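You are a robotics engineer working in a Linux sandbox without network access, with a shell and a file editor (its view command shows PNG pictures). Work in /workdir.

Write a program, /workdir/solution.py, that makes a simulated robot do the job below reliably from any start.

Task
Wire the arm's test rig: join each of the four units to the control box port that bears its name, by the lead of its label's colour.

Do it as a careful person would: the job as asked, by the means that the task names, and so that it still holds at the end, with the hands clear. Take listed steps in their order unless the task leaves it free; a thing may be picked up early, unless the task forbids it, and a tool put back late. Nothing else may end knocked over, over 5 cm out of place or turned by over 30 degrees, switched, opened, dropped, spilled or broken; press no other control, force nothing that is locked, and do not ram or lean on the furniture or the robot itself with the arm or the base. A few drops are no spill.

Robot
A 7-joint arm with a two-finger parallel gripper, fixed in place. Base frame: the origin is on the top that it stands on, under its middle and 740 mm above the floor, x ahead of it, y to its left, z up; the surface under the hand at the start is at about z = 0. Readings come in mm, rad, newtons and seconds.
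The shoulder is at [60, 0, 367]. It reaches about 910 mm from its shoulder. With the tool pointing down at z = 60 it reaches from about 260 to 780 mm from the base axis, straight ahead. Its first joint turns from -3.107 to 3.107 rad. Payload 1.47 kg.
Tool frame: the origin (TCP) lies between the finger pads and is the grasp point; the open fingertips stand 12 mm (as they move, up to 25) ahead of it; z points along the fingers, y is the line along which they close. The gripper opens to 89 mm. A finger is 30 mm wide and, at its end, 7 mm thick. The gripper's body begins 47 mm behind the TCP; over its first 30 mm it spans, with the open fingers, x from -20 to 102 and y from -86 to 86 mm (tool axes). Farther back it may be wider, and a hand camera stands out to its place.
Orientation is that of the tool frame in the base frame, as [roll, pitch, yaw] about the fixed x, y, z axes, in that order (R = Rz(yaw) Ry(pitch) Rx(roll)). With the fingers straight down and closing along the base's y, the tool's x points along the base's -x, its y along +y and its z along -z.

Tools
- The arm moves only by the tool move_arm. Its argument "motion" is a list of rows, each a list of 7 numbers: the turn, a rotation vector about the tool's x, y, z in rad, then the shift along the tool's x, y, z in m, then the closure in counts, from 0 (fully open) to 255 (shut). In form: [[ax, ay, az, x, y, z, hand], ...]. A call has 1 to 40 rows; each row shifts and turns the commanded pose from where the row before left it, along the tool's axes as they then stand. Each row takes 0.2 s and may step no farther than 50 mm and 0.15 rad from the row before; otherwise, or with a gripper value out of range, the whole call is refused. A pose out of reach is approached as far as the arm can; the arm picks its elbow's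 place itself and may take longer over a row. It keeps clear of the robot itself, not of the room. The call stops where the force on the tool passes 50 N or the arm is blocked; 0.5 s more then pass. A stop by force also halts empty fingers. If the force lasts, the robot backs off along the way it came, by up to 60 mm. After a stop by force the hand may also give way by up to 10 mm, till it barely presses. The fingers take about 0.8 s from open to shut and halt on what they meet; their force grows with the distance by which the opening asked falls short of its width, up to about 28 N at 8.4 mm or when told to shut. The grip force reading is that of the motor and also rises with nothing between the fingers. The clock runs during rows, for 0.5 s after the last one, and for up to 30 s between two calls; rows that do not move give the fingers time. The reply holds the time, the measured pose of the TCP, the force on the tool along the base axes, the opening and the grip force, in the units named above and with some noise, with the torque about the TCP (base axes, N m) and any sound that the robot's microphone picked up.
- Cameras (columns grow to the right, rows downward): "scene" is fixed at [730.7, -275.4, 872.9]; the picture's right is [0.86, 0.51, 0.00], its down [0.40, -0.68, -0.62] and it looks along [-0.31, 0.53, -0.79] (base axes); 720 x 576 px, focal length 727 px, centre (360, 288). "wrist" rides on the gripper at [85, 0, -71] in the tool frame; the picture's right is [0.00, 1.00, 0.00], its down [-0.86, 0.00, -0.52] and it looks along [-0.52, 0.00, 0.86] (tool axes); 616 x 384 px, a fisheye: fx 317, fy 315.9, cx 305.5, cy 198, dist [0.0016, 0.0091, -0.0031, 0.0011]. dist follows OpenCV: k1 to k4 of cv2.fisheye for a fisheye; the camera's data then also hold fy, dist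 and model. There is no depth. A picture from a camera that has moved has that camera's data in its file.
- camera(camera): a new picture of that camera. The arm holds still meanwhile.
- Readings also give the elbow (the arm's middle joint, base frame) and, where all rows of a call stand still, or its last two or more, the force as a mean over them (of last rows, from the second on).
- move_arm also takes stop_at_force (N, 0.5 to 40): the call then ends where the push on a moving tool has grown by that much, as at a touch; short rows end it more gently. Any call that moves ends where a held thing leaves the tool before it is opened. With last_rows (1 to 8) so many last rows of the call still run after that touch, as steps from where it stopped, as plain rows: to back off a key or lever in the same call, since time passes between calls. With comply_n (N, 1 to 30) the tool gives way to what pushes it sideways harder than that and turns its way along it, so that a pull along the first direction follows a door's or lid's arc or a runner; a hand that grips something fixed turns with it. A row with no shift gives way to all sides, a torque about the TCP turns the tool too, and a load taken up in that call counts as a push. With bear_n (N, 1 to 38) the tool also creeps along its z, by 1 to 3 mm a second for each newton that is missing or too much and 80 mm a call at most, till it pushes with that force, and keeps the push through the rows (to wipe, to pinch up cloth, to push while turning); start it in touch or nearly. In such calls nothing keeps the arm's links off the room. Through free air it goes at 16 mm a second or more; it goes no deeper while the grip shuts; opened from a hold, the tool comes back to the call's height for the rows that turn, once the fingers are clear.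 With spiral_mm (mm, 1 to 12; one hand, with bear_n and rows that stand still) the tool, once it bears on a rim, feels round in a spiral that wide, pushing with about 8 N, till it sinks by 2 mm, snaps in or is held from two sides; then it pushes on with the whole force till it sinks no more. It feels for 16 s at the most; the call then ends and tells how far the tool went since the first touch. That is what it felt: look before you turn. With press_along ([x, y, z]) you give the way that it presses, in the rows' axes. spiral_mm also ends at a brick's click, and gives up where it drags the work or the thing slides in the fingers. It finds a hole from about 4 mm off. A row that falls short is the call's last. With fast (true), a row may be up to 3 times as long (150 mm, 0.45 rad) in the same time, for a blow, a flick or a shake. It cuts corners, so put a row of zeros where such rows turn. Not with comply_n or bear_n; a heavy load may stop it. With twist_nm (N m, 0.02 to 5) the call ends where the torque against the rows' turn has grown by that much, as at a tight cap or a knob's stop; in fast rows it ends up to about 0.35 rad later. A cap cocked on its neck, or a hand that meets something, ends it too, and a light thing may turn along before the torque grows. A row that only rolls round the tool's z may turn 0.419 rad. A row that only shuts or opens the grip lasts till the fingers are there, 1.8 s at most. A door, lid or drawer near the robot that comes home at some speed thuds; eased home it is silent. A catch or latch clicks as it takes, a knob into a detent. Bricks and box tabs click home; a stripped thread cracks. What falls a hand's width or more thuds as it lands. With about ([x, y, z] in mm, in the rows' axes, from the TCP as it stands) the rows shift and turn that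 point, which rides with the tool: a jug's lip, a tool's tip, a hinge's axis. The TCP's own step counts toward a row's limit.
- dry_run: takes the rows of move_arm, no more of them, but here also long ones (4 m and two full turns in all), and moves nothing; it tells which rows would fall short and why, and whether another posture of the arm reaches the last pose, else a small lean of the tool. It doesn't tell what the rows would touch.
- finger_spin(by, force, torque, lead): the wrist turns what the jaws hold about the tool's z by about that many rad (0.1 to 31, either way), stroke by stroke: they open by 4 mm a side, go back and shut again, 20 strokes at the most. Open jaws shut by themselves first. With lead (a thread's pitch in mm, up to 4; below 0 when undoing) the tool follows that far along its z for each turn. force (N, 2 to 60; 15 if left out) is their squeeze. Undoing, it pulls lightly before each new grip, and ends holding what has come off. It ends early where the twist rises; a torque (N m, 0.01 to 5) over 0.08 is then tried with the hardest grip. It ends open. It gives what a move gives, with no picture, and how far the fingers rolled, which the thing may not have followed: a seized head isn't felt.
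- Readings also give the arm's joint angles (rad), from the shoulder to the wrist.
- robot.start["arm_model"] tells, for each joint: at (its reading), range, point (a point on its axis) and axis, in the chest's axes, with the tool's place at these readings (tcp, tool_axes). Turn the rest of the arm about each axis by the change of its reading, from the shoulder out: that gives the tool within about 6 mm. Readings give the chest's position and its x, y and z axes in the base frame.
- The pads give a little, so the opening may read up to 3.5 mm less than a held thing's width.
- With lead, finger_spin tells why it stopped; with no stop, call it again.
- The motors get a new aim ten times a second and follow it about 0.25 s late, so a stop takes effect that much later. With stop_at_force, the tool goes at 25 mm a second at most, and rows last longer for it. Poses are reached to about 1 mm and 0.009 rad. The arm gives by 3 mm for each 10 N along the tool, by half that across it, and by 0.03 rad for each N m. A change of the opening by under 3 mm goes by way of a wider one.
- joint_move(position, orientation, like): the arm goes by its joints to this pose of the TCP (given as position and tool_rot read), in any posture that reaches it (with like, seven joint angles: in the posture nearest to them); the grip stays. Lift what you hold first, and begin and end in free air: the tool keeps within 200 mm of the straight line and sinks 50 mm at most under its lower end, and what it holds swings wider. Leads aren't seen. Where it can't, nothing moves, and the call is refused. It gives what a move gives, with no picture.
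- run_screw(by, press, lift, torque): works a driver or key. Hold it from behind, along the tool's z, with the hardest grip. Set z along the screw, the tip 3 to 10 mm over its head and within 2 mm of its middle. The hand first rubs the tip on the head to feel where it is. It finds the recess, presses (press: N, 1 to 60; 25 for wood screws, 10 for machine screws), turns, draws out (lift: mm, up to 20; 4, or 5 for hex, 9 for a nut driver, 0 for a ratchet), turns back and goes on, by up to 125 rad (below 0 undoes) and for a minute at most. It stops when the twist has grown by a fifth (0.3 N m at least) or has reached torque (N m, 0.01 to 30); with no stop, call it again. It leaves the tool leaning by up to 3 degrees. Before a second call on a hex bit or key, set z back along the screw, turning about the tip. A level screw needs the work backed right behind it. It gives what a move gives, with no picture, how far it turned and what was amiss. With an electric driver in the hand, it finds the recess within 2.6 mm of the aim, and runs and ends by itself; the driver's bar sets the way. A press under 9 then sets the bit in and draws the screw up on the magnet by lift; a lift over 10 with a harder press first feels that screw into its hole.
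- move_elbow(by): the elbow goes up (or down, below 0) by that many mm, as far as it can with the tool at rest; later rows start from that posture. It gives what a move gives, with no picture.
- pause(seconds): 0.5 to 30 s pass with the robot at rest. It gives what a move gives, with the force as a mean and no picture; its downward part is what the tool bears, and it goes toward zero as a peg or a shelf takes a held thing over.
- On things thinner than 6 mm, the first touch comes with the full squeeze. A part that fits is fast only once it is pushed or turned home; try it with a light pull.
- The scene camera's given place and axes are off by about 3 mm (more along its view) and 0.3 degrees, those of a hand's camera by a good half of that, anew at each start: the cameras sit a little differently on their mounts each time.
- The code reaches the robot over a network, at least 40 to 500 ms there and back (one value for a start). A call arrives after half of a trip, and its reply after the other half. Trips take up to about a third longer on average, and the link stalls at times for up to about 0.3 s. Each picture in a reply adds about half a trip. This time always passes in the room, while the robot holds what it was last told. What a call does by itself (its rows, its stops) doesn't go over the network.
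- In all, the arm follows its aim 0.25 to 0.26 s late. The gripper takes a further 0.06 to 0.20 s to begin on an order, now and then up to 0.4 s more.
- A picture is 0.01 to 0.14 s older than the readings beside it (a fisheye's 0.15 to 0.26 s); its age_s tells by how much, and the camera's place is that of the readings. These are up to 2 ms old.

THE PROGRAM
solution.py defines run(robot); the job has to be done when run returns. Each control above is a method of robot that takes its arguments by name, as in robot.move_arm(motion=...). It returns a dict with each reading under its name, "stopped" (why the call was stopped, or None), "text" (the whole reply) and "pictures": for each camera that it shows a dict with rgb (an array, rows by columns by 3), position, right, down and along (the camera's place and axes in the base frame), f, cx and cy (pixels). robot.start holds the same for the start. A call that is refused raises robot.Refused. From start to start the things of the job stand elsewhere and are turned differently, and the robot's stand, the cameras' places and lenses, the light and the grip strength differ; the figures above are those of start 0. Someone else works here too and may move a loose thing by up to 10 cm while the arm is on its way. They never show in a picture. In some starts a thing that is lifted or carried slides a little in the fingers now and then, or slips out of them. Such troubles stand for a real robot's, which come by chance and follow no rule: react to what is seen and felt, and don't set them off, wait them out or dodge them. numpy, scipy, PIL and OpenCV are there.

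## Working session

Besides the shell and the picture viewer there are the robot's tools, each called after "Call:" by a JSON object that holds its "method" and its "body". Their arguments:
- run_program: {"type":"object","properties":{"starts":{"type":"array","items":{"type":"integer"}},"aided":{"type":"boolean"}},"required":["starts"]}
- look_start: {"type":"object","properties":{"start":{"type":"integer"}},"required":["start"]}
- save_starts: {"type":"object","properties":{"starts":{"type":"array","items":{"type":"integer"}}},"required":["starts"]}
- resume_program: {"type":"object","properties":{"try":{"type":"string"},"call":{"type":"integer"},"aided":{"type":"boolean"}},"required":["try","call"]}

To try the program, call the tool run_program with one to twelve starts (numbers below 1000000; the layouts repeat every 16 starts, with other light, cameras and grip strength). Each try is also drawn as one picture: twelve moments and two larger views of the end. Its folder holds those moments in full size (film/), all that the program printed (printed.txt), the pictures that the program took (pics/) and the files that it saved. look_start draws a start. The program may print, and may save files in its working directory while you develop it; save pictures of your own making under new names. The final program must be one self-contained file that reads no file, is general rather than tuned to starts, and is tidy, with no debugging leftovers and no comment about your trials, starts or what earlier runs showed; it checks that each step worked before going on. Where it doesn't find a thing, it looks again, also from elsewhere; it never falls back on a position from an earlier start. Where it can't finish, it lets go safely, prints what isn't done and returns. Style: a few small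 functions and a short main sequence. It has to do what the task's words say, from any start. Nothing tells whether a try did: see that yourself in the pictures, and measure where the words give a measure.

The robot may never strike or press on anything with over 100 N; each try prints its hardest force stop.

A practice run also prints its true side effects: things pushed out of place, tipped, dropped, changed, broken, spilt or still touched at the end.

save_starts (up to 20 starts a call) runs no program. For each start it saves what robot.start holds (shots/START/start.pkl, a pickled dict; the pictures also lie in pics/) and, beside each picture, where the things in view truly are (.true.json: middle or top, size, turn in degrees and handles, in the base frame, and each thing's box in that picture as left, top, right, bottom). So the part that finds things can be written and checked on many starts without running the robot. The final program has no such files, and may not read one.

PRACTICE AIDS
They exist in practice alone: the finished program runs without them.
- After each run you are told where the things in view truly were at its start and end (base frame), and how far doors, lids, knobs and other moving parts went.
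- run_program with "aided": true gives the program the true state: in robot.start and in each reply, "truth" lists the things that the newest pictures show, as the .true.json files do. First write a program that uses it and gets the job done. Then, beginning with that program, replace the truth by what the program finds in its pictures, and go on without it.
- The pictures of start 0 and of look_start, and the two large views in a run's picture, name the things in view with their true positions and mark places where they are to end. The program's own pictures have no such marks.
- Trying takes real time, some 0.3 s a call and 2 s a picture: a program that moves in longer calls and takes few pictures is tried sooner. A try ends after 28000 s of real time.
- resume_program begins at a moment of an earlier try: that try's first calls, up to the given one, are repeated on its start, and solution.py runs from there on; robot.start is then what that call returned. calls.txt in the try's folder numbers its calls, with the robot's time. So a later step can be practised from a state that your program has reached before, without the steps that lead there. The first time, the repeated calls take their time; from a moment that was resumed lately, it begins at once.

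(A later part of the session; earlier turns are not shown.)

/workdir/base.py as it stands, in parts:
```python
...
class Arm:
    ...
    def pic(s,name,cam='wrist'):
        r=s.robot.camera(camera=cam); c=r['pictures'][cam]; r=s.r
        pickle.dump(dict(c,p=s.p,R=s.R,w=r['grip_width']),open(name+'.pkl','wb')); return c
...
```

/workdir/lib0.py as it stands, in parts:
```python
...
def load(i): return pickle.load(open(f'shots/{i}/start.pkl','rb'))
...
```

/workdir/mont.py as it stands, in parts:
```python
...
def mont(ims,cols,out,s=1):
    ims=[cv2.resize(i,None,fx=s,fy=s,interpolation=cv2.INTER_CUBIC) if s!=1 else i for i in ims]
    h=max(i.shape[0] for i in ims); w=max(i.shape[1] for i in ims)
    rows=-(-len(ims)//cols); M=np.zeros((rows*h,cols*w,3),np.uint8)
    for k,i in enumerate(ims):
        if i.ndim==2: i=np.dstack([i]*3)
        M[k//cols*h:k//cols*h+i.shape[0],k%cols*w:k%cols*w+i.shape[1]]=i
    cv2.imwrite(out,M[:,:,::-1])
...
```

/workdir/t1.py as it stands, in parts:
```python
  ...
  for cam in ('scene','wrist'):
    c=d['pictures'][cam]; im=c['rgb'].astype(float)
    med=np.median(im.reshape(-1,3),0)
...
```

View /workdir/v/a.png

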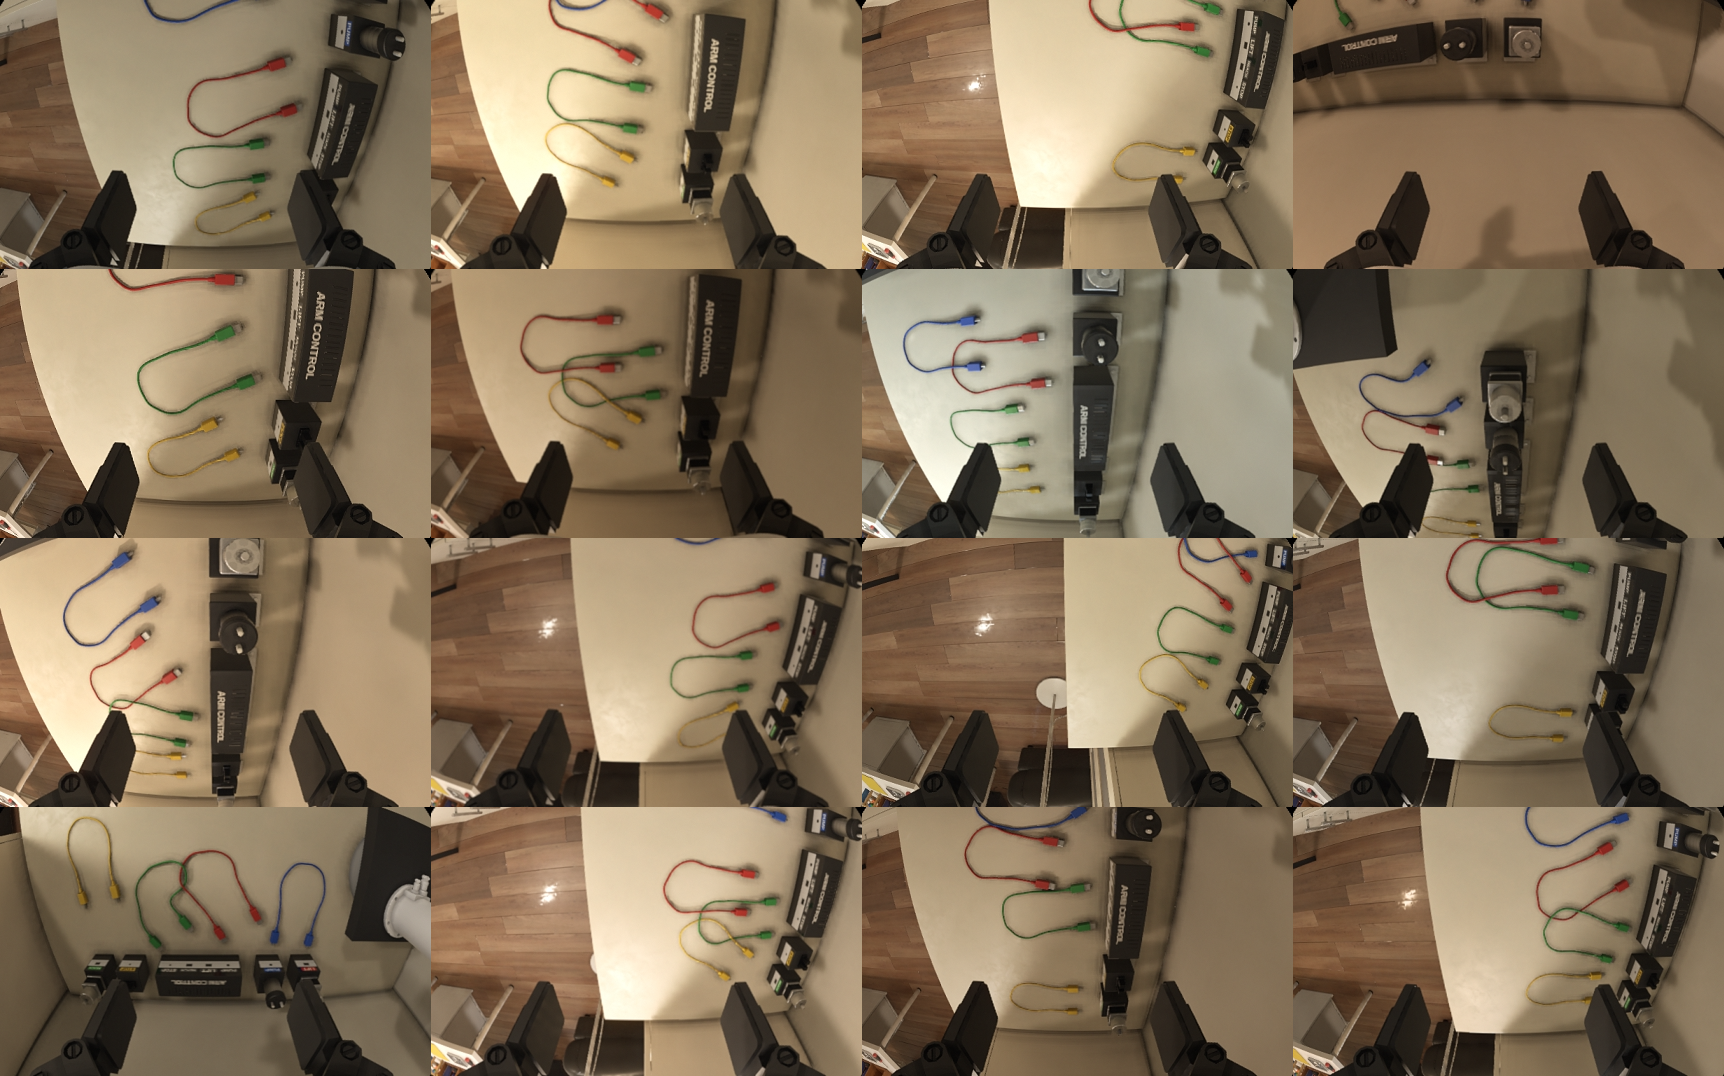

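```bash
cd /workdir; mkdir -p src; cat > src/a_head.py <<'E'
"""Wire the test rig: plug each coloured lead into its unit and into the port of the same name.

Lengths are in mm and angles in rad. The hand works with its camera behind the fingers, so that
the camera looks along a held plug at the socket.
"""
from dataclasses import dataclass

import cv2
import numpy as np
from scipy import ndimage
from scipy.optimize import least_squares, linear_sum_assignment
from scipy.spatial.transform import Rotation

UP = np.array([0.0, 0.0, 1.0])

# Each colour's offset from the table's colour, in r, g, b shares.
COLOURS = {"red": (0.27, -0.135, -0.135), "blue": (-0.18, -0.085, 0.265),
           "yellow": (0.125, 0.06, -0.185), "green": (-0.115, 0.17, -0.055)}

# The rig: heights of sockets and labels on its front.
SOCKET_Z, LABEL_Z = 45.0, 64.0

# A plug's body (length, width, height), the boot behind it and the longest metal tip.
BODY = np.array([28.0, 16.0, 15.0])
BOOT, TIP = 10.0, 14.0


class Failed(Exception):
    """A step that could not be done."""


def direction(heading):
    return np.array([np.cos(heading), np.sin(heading), 0.0])


def flat_axes(heading):
    """Columns: ahead, left, up."""
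    return Rotation.from_euler("z", heading).as_matrix()


def wrap(angle):
    return (angle + np.pi) % (2 * np.pi) - np.pi


def grid(*axes):
    return np.stack(np.meshgrid(*axes, indexing="ij"), -1)


E
cat > src/b_pic.py <<'E'
# ---------------------------------------------------------------- pictures

class Picture:
    """A picture with its camera's geometry and the strength of each lead colour per pixel."""

    def __init__(self, data):
        self.rgb = np.asarray(data["rgb"], np.float32)
        self.grey = self.rgb.mean(2)
        self.position = np.array(data["position"], float)
        self.axes = np.column_stack([data["right"], data["down"], data["along"]])
        self.focal = np.array([data["f"], data.get("fy", data["f"])])
        self.centre = np.array([data["cx"], data["cy"]])
        self.dist = data["dist"] if data.get("model") == "fisheye" else None
        self.colour = self._colours()

    def _colours(self):
        table = np.median(self.rgb[self.grey >= np.median(self.grey)], axis=0)
        light = cv2.GaussianBlur(self.rgb, (0, 0), 0.6) / table.astype(np.float32) + 0.03
        offset = light / light.sum(2, keepdims=True) - 1 / 3
        hues = np.array(list(COLOURS.values()), np.float32)
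        size = np.linalg.norm(hues, axis=1)
        along = offset @ (hues.T / size)
        pure = along > 0.87 * np.linalg.norm(offset, axis=2, keepdims=True)
        strength = np.clip((along / size - 0.36) / 0.28, 0, 1) * pure
        return {name: np.ascontiguousarray(strength[..., i]) for i, name in enumerate(COLOURS)}

    def _bend(self, angle):
        return 1 + sum(k * angle ** (2 * i + 2) for i, k in enumerate(self.dist))

    def project(self, points):
        local = (np.asarray(points, float) - self.position) @ self.axes
        side, depth = local[..., :2], local[..., 2:]
        if self.dist is None:
            return self.centre + self.focal * side / np.maximum(depth, 1e-3)
        radius = np.linalg.norm(side, axis=-1, keepdims=True) + 1e-9
        angle = np.minimum(np.arctan2(radius, depth), 1.5)
        return self.centre + self.focal * side / radius * angle * self._bend(angle)

    def at_height(self, pixel, z):
        """Where a pixel's ray meets the level z."""
        side = (np.asarray(pixel, float) - self.centre) / self.focal
        if self.dist is not None:
            radius = np.linalg.norm(side) + 1e-9
            side = side / radius * np.tan(radius / self._bend(radius))
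        ray = self.axes @ np.append(side, 1.0)
        return self.position + ray * (z - self.position[2]) / min(ray[2], -1e-3)

    def sample(self, layer, points, outside=0.0):
        """A layer's values where the given points of the room appear."""
        pixels = np.clip(self.project(points), -99, 9999)
        return ndimage.map_coordinates(layer, [pixels[..., 1], pixels[..., 0]], order=1, cval=outside)


E
cat > src/c_rig.py <<'E'
# ---------------------------------------------------------------- finding the rig

class Row:
    """The rig's front. Its axes: into the front, to the left along it, up."""

    def __init__(self, origin, heading):
        self.origin = np.array([origin[0], origin[1], 0.0])
        self.heading = heading
        self.axes = flat_axes(heading)

    def to_base(self, points):
        return self.origin + np.asarray(points, float) @ self.axes.T

    def to_row(self, points):
        return (np.asarray(points, float) - self.origin) @ self.axes


def row_through(points, seen_from):
    """The upright plane through the points, facing the place they were seen from."""
    flat = np.array(points)[:, :2]
    middle = (flat.min(0) + flat.max(0)) / 2
    normal = np.linalg.svd(flat - flat.mean(0))[2][1]
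    middle += normal * ((flat.mean(0) - middle) @ normal)
    normal *= np.sign((middle - seen_from[:2]) @ normal)
    return Row(middle, np.arctan2(normal[1], normal[0]))


def label_score(pic, name, place, heading):
    """How much a place looks like a unit's front: coloured label, light plate, dark foot."""
    def patch(layer, lefts, heights):
        return pic.sample(layer, Row(place, heading).to_base(grid([0], lefts, heights)), np.nan)

    plate = patch(pic.grey, [-21, -16, -11, 11, 16, 21], [33, 39, 45, 51])
    foot = patch(pic.grey, [-22, -11, 0, 11, 22], [8, 14, 21])
    label = patch(pic.colour[name], np.linspace(-17, 17, 9), [60, 62, 64, 66, 68])
    light, dark = np.percentile(plate, 15), np.percentile(foot, 80)
    return np.nan_to_num((light - dark) / (light + dark) * min(1.0, label.mean() / 0.25))


def find_row(pic):
    """The rig's front and the half span of its labels, from the units' labels; or None."""
    labels = []
    for name, strength in pic.colour.items():
        mask = cv2.morphologyEx(np.uint8(strength > 0.4), cv2.MORPH_CLOSE, np.ones((5, 5), np.uint8))
        _, _, stats, centres = cv2.connectedComponentsWithStats(mask)
        places = [pic.at_height(c, LABEL_Z) for c, s in zip(centres[1:], stats[1:]) if 25 < s[4] < 3000]
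        tries = [(label_score(pic, name, p, np.arctan2(*(p - pic.position)[1::-1]) + turn), tuple(p))
                 for p in places if np.linalg.norm(p) < 1200 for turn in np.arange(-1.2, 1.3, 0.15)]
        score, place = max(tries, default=(0, None))
        if score > 0.3:
            labels.append(place)
    if len(labels) < 3:
        return None
    row = row_through(labels, pic.position)
    spread = np.abs(row.to_row(labels)).max(0)
    return (row, spread[1]) if spread[0] < 20 else None


E
cat src/a_head.py src/b_pic.py src/c_rig.py > sol.py; cat > t2.py <<'E'
from sol import *; from lib0 import load; from mont import *; import os,time
ims=[]
for i in sorted(map(int,os.listdir('shots'))):
    d=load(i); t=time.time(); p=Picture(d['pictures']['scene']); r=find_row(p); w=find_row(Picture(d['pictures']['wrist']))
    f=lambda r: None if r is None else (r[0].origin[:2].round().tolist(),round(np.degrees(r[0].heading),1),round(r[1]),r[0].to_row([0,0,0])[:2].round().tolist())
    print(i,f(r),f(w),round(time.time()-t,2))
    if i in (3,8,10,13,22,29,46,41):
        p=Picture(d['pictures']['wrist' if i not in(46,41) else 'scene']); P=r[0].to_base(grid(np.arange(200,-550,-2.),np.arange(600,-500,-2.),[0]))[:,:,0]
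        im=np.dstack([p.sample(p.rgb[...,k],P) for k in range(3)]).astype(np.uint8).copy()
        for l in range(-450,600,50): cv2.line(im,((600-l)//2,0),((600-l)//2,375 if l%200==0 else 10),(255,255,0)); 
        for l in range(-500,200,50): cv2.line(im,(0,(200-l)//2),(550 if l%200==0 else 10,(200-l)//2),(255,255,0)); 
        cv2.putText(im,str(i),(20,40),0,1,(255,255,255),2); ims.append(im)
mont(ims,3,'v/a.png')
E
python3 t2.py
```

```text
0 None None 0.85
1 ([449.0, 328.0], np.float64(89.7), 255, [-331.0, 448.0]) None 0.57
2 None None 0.49
3 ([500.0, 339.0], np.float64(90.3), 204, [-336.0, 502.0]) None 0.55
4 ([445.0, 338.0], np.float64(90.2), 258, [-337.0, 447.0]) None 0.74
5 ([496.0, 335.0], np.float64(90.6), 205, [-330.0, 499.0]) None 0.77
6 None None 0.48
7 ([443.0, 326.0], np.float64(90.1), 262, [-325.0, 443.0]) None 0.5
8 ([441.0, 342.0], np.float64(89.7), 260, [-344.0, 439.0]) None 0.35
9 ([330.0, -465.0], np.float64(0.9), 246, [-323.0, 470.0]) None 0.66
10 None None 0.62Traceback (most recent call last):
  File "/workdir/t2.py", line 8, in <module>
    p=Picture(d['pictures']['wrist' if i not in(46,41) else 'scene']); P=r[0].to_base(grid(np.arange(200,-550,-2.),np.arange(600,-500,-2.),[0]))[:,:,0]
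                                                                         ~^^^
TypeError: 'NoneType' object is not subscriptable
```

View /workdir/v/a.png

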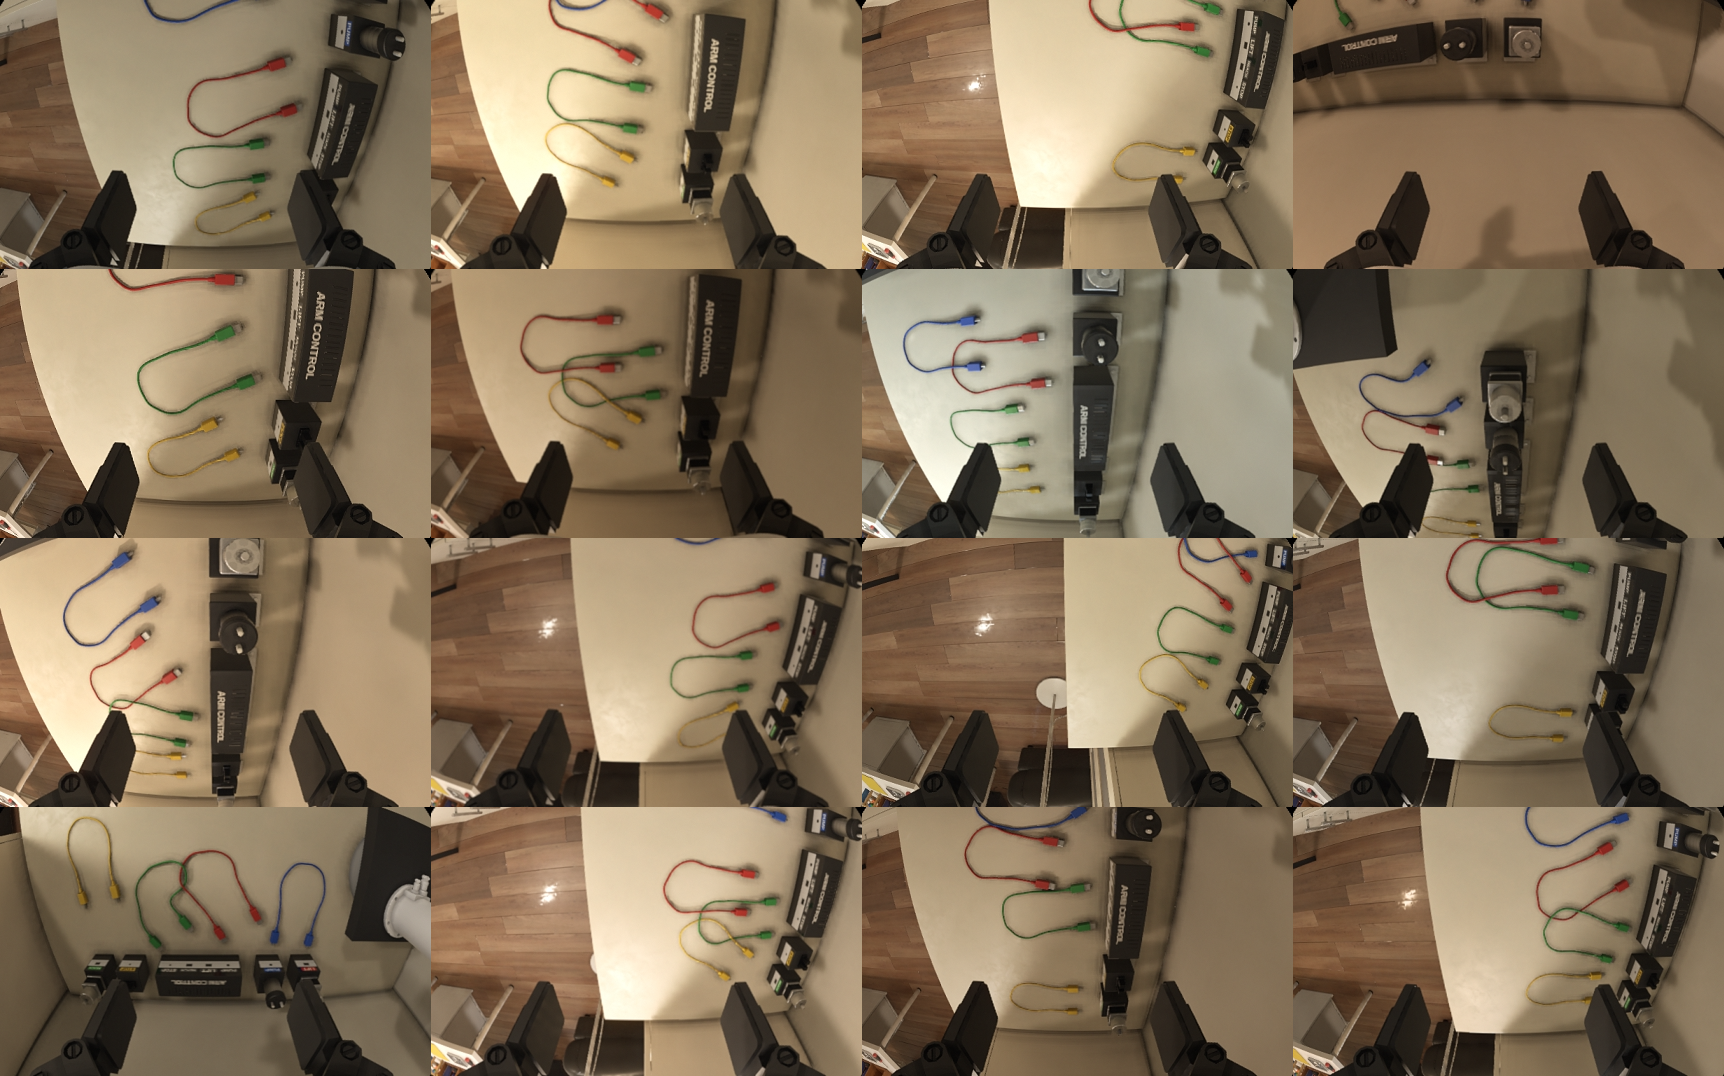

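```bash
cd /workdir; python3 - <<'E'
import re
s=open('src/b_pic.py').read()
s=s.replace("strength = np.clip((along / size - 0.36) / 0.28, 0, 1) * pure","strength = np.minimum(along / size, 1) * pure")
open('src/b_pic.py','w').write(s)
E
cat src/a_head.py src/b_pic.py src/c_rig.py > sol.py; cat > t3.py <<'E'
from sol import *; from lib0 import load; from mont import *
ims=[]
pal=np.array([[255,0,0],[60,60,255],[255,255,0],[0,255,0]])
for i,cam in ((0,'scene'),(2,'scene'),(6,'scene'),(10,'scene'),(12,'wrist'),(15,'wrist')):
    p=Picture(load(i)['pictures'][cam]); C=np.dstack(list(p.colour.values()))
    ims.append(np.clip(C@pal,0,255).astype(np.uint8)[(slice(120,504) if cam=='scene' else slice(None))][:,-616:])
mont(ims,3,'v/a.png')
E
python3 t3.py
```

```text
(no output)
```

View /workdir/v/a.png

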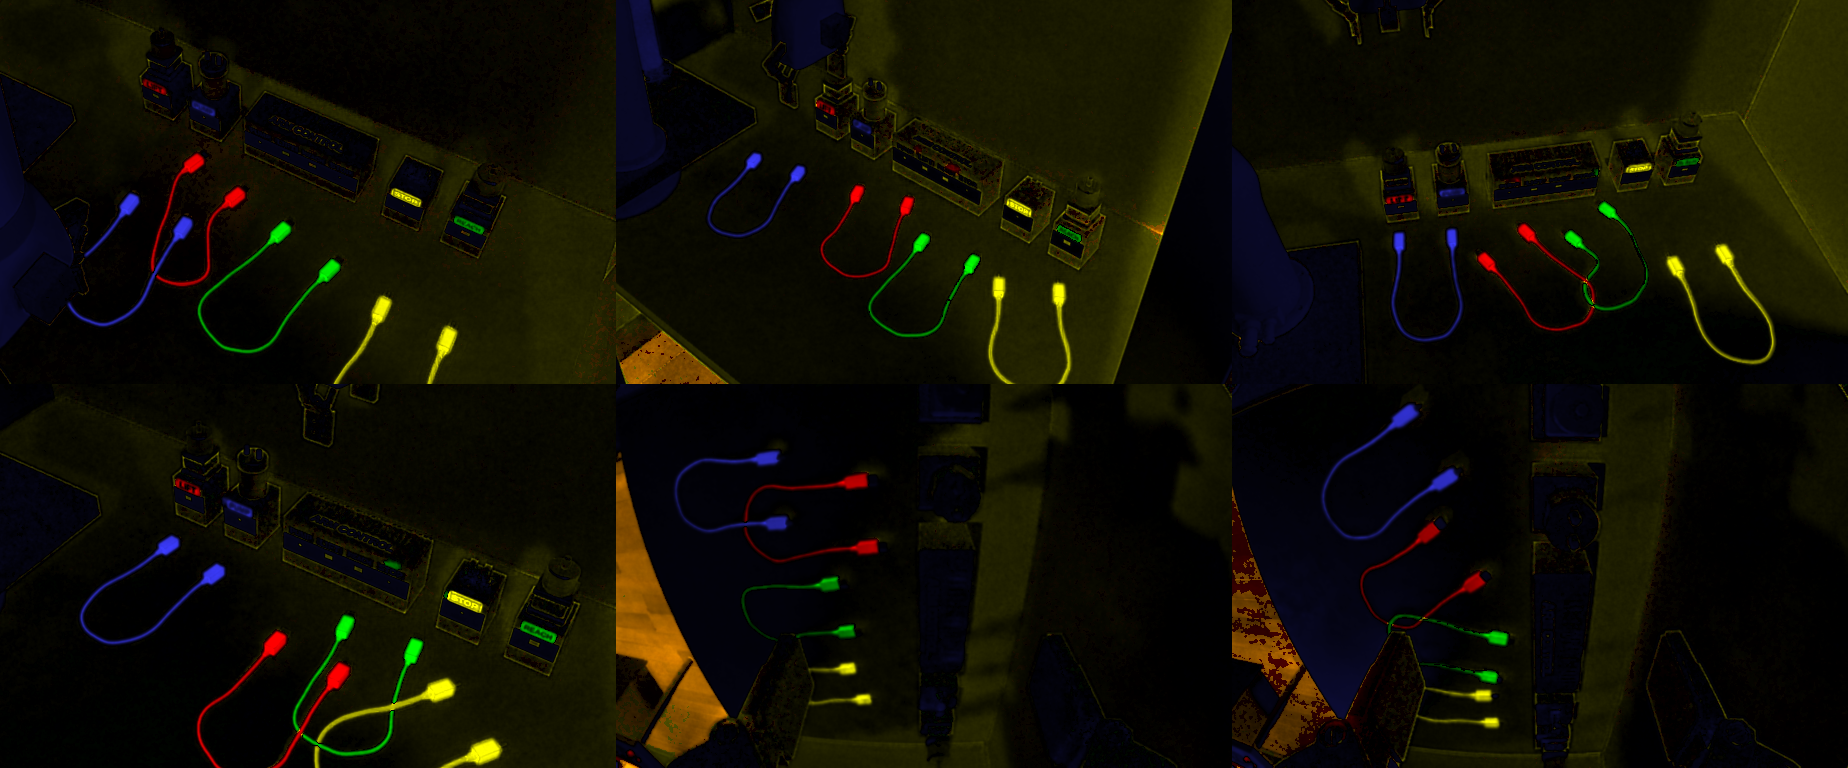

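```bash
cd /workdir; python3 - <<'E'
s=open('src/b_pic.py').read()
s=s.replace("""        offset = light / light.sum(2, keepdims=True) - 1 / 3
""","""        shares = light / light.sum(2, keepdims=True)
        around = ndimage.median_filter(shares[4::8, 4::8], (19, 19, 1))
        offset = shares - cv2.resize(around, shares.shape[1::-1])
""").replace("0.87 *","0.85 *")
open('src/b_pic.py','w').write(s)
s=open('src/c_rig.py').read()
s=s.replace("strength > 0.4","strength > 0.3").replace("label.mean() / 0.25","label.mean() / 0.35")
open('src/c_rig.py','w').write(s)
s=open('t2.py').read()
s=s.replace("round(np.degrees(r[0].heading),1)","round(float(np.degrees(r[0].heading)),1)").replace("if i in (","if r and i in (")
open('t2.py','w').write(s)
E
cat src/a_head.py src/b_pic.py src/c_rig.py > sol.py; python3 t2.py
```

```text
0 ([492.0, 331.0], 90.3, 210, [-329.0, 494.0]) None 0.89
1 ([449.0, 329.0], 89.6, 255, [-332.0, 447.0]) ([494.0, 326.0], 90.5, 205, [-322.0, 496.0]) 0.78
2 ([484.0, 339.0], 89.6, 213, [-343.0, 482.0]) None 0.81
3 ([446.0, 342.0], 89.5, 258, [-345.0, 444.0]) None 0.66
4 ([445.0, 339.0], 90.1, 258, [-338.0, 446.0]) None 0.74
5 ([440.0, 337.0], 90.0, 258, [-337.0, 440.0]) None 0.73
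6 ([246.0, -453.0], -0.1, 257, [-246.0, 452.0]) None 0.46
7 ([451.0, 325.0], 90.4, 253, [-322.0, 453.0]) None 0.77
8 ([440.0, 341.0], 89.7, 260, [-343.0, 438.0]) None 0.59
9 ([331.0, -457.0], 0.4, 254, [-328.0, 459.0]) None 0.69
10 ([451.0, 333.0], 90.1, 254, [-332.0, 452.0]) None 0.7
11 ([453.0, 239.0], 89.8, 256, [-240.0, 453.0]) None 0.63
12 ([490.0, 339.0], 90.0, 212, [-339.0, 489.0]) None 0.7
13 ([451.0, 337.0], 90.1, 254, [-337.0, 451.0]) None 0.82
14 ([552.0, -9.0], 45.8, 255, [-379.0, 402.0]) None 1.07
15 ([441.0, 338.0], 90.3, 258, [-336.0, 443.0]) None 0.89
16 ([492.0, 335.0], 90.1, 210, [-334.0, 493.0]) None 0.68
17 ([442.0, 338.0], 90.1, 258, [-337.0, 443.0]) None 0.78
18 ([445.0, 338.0], 90.0, 256, [-338.0, 446.0]) ([497.0, 334.0], 89.8, 209, [-335.0, 496.0]) 0.68
19 ([448.0, 341.0], 89.8, 256, [-343.0, 447.0]) ([496.0, 335.0], 90.0, 208, [-335.0, 496.0]) 0.98
20 ([445.0, 344.0], 89.2, 258, [-350.0, 441.0]) None 0.71
21 ([450.0, 337.0], 89.7, 259, [-340.0, 448.0]) None 0.69
22 ([239.0, -451.0], -0.5, 256, [-243.0, 449.0]) ([234.0, -451.0], -0.0, 254, [-234.0, 451.0]) 0.81
23 ([441.0, 343.0], 89.5, 256, [-347.0, 438.0]) None 0.74
24 ([458.0, 323.0], 89.6, 254, [-326.0, 456.0]) None 0.69
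25 ([336.0, -451.0], 0.3, 255, [-333.0, 452.0]) None 0.68
26 ([452.0, 336.0], 90.3, 256, [-334.0, 455.0]) ([494.0, 334.0], 89.8, 211, [-336.0, 493.0]) 0.69
27 ([450.0, 228.0], 90.0, 255, [-227.0, 450.0]) None 0.6
28 ([450.0, 331.0], 90.1, 254, [-329.0, 451.0]) None 0.64
29 ([453.0, 333.0], 89.9, 255, [-334.0, 452.0]) None 0.72
30 ([552.0, -3.0], 44.8, 258, [-390.0, 391.0]) ([555.0, -11.0], 45.1, 254, [-384.0, 400.0]) 0.84
31 ([446.0, 349.0], 90.7, 257, [-344.0, 450.0]) ([496.0, 336.0], 90.0, 211, [-337.0, 496.0]) 0.77
38 ([234.0, -456.0], 0.3, 254, [-232.0, 457.0]) None 0.67
41 ([339.0, -496.0], -0.2, 213, [-341.0, 495.0]) None 0.89
46 ([558.0, -5.0], 44.8, 255, [-393.0, 396.0]) None 0.73
52 ([449.0, 336.0], 90.3, 256, [-334.0, 451.0]) None 0.7
```

View /workdir/v/a.png

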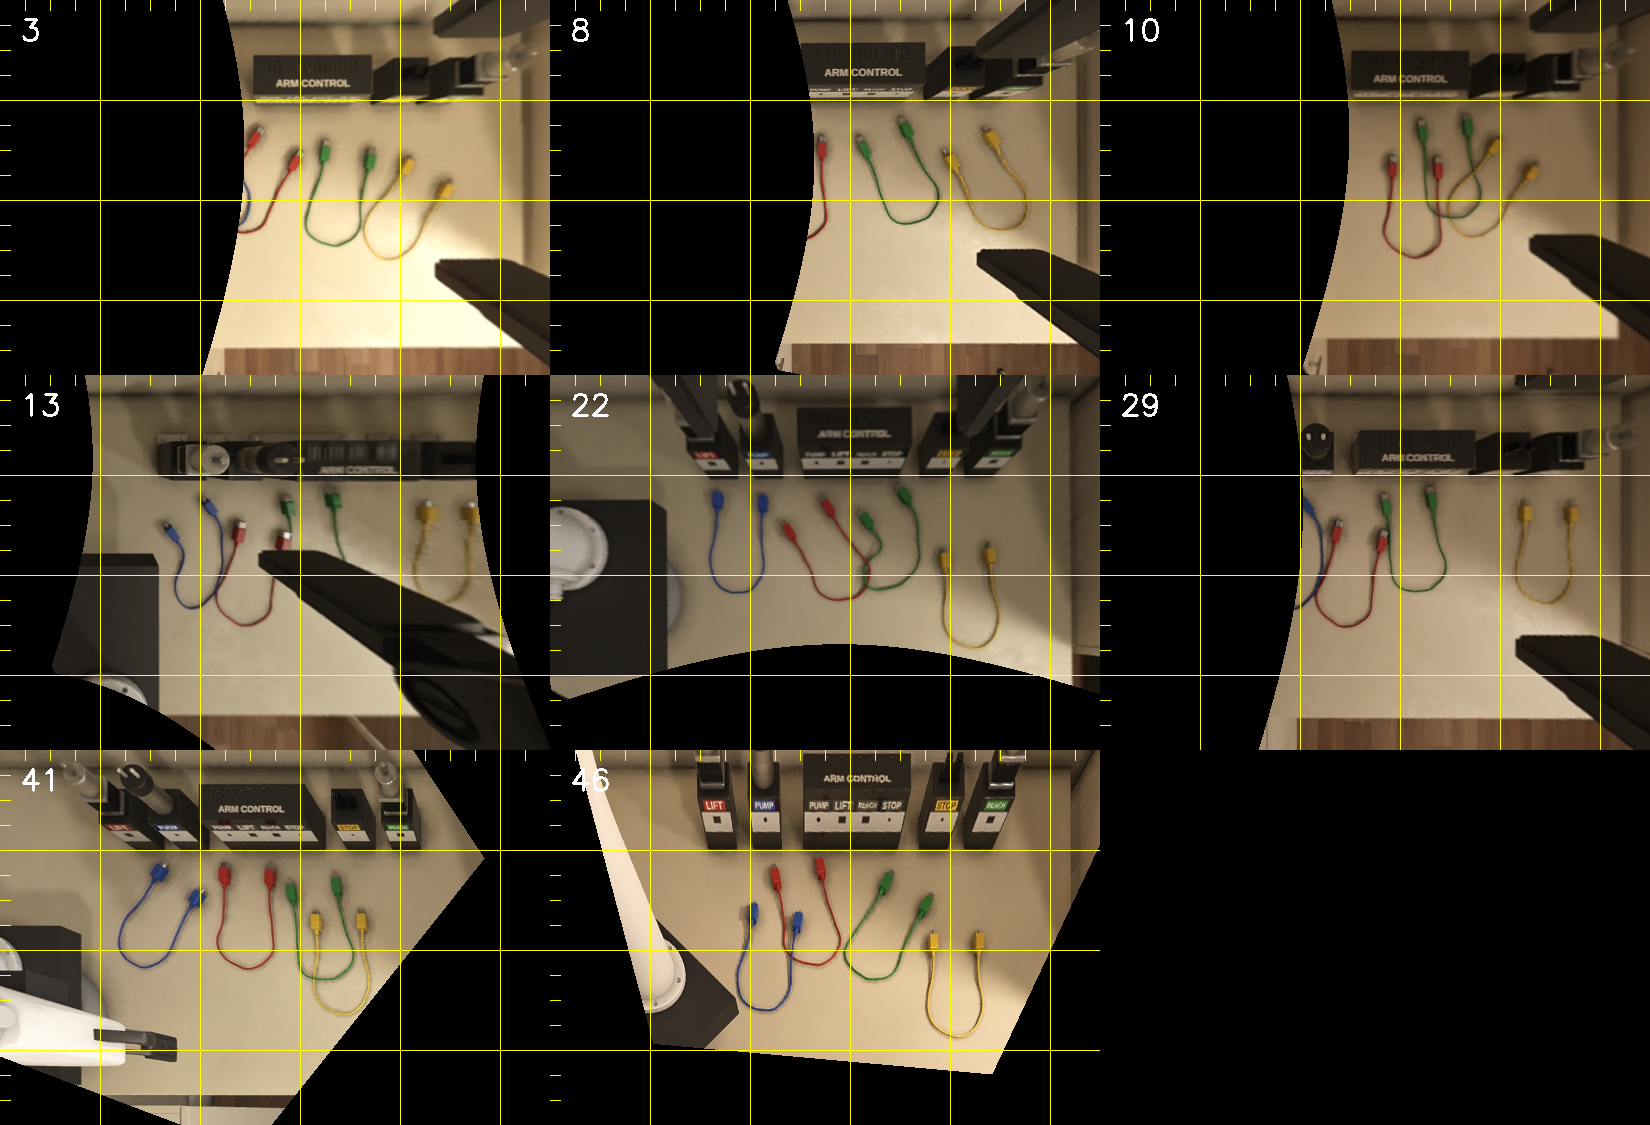

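```bash
cd /workdir; cat > t3.py <<'E'
from sol import *; from lib0 import load; from mont import *
ims=[]
for i in (2,12,6,38,46,22):
    p=Picture(load(i)['pictures']['scene']); P=grid(np.arange(-250,350,1.5),np.arange(350,-250,-1.5),[100])[:,:,0].transpose(1,0,2)
    im=np.dstack([p.sample(p.rgb[...,k],P) for k in range(3)]).astype(np.uint8).copy()
    for l in range(-200,350,100):
        cv2.line(im,(int((l+250)/1.5),0),(int((l+250)/1.5),400),(255,255,0) if l else (255,0,0)); cv2.line(im,(0,int((350-l)/1.5)),(400,int((350-l)/1.5)),(255,255,0) if l else (255,0,0))
    ims.append(im)
p=Picture(load(14)['pictures']['scene']); r,_=find_row(p)
for lo in (330,-70):
  P=r.to_base(grid([35],np.arange(lo,lo-260,-.65),np.arange(260,0,-.65))[0].transpose(1,0,2))
  im=np.dstack([p.sample(p.rgb[...,k],P) for k in range(3)]).astype(np.uint8).copy()
  for z in range(0,260,50): cv2.line(im,(0,int((260-z)/.65)),(400,int((260-z)/.65)),(255,255,0))
  ims.append(im)
mont(ims,4,'v/a.png')
E
python3 t3.py
```

```text
(no output)
```

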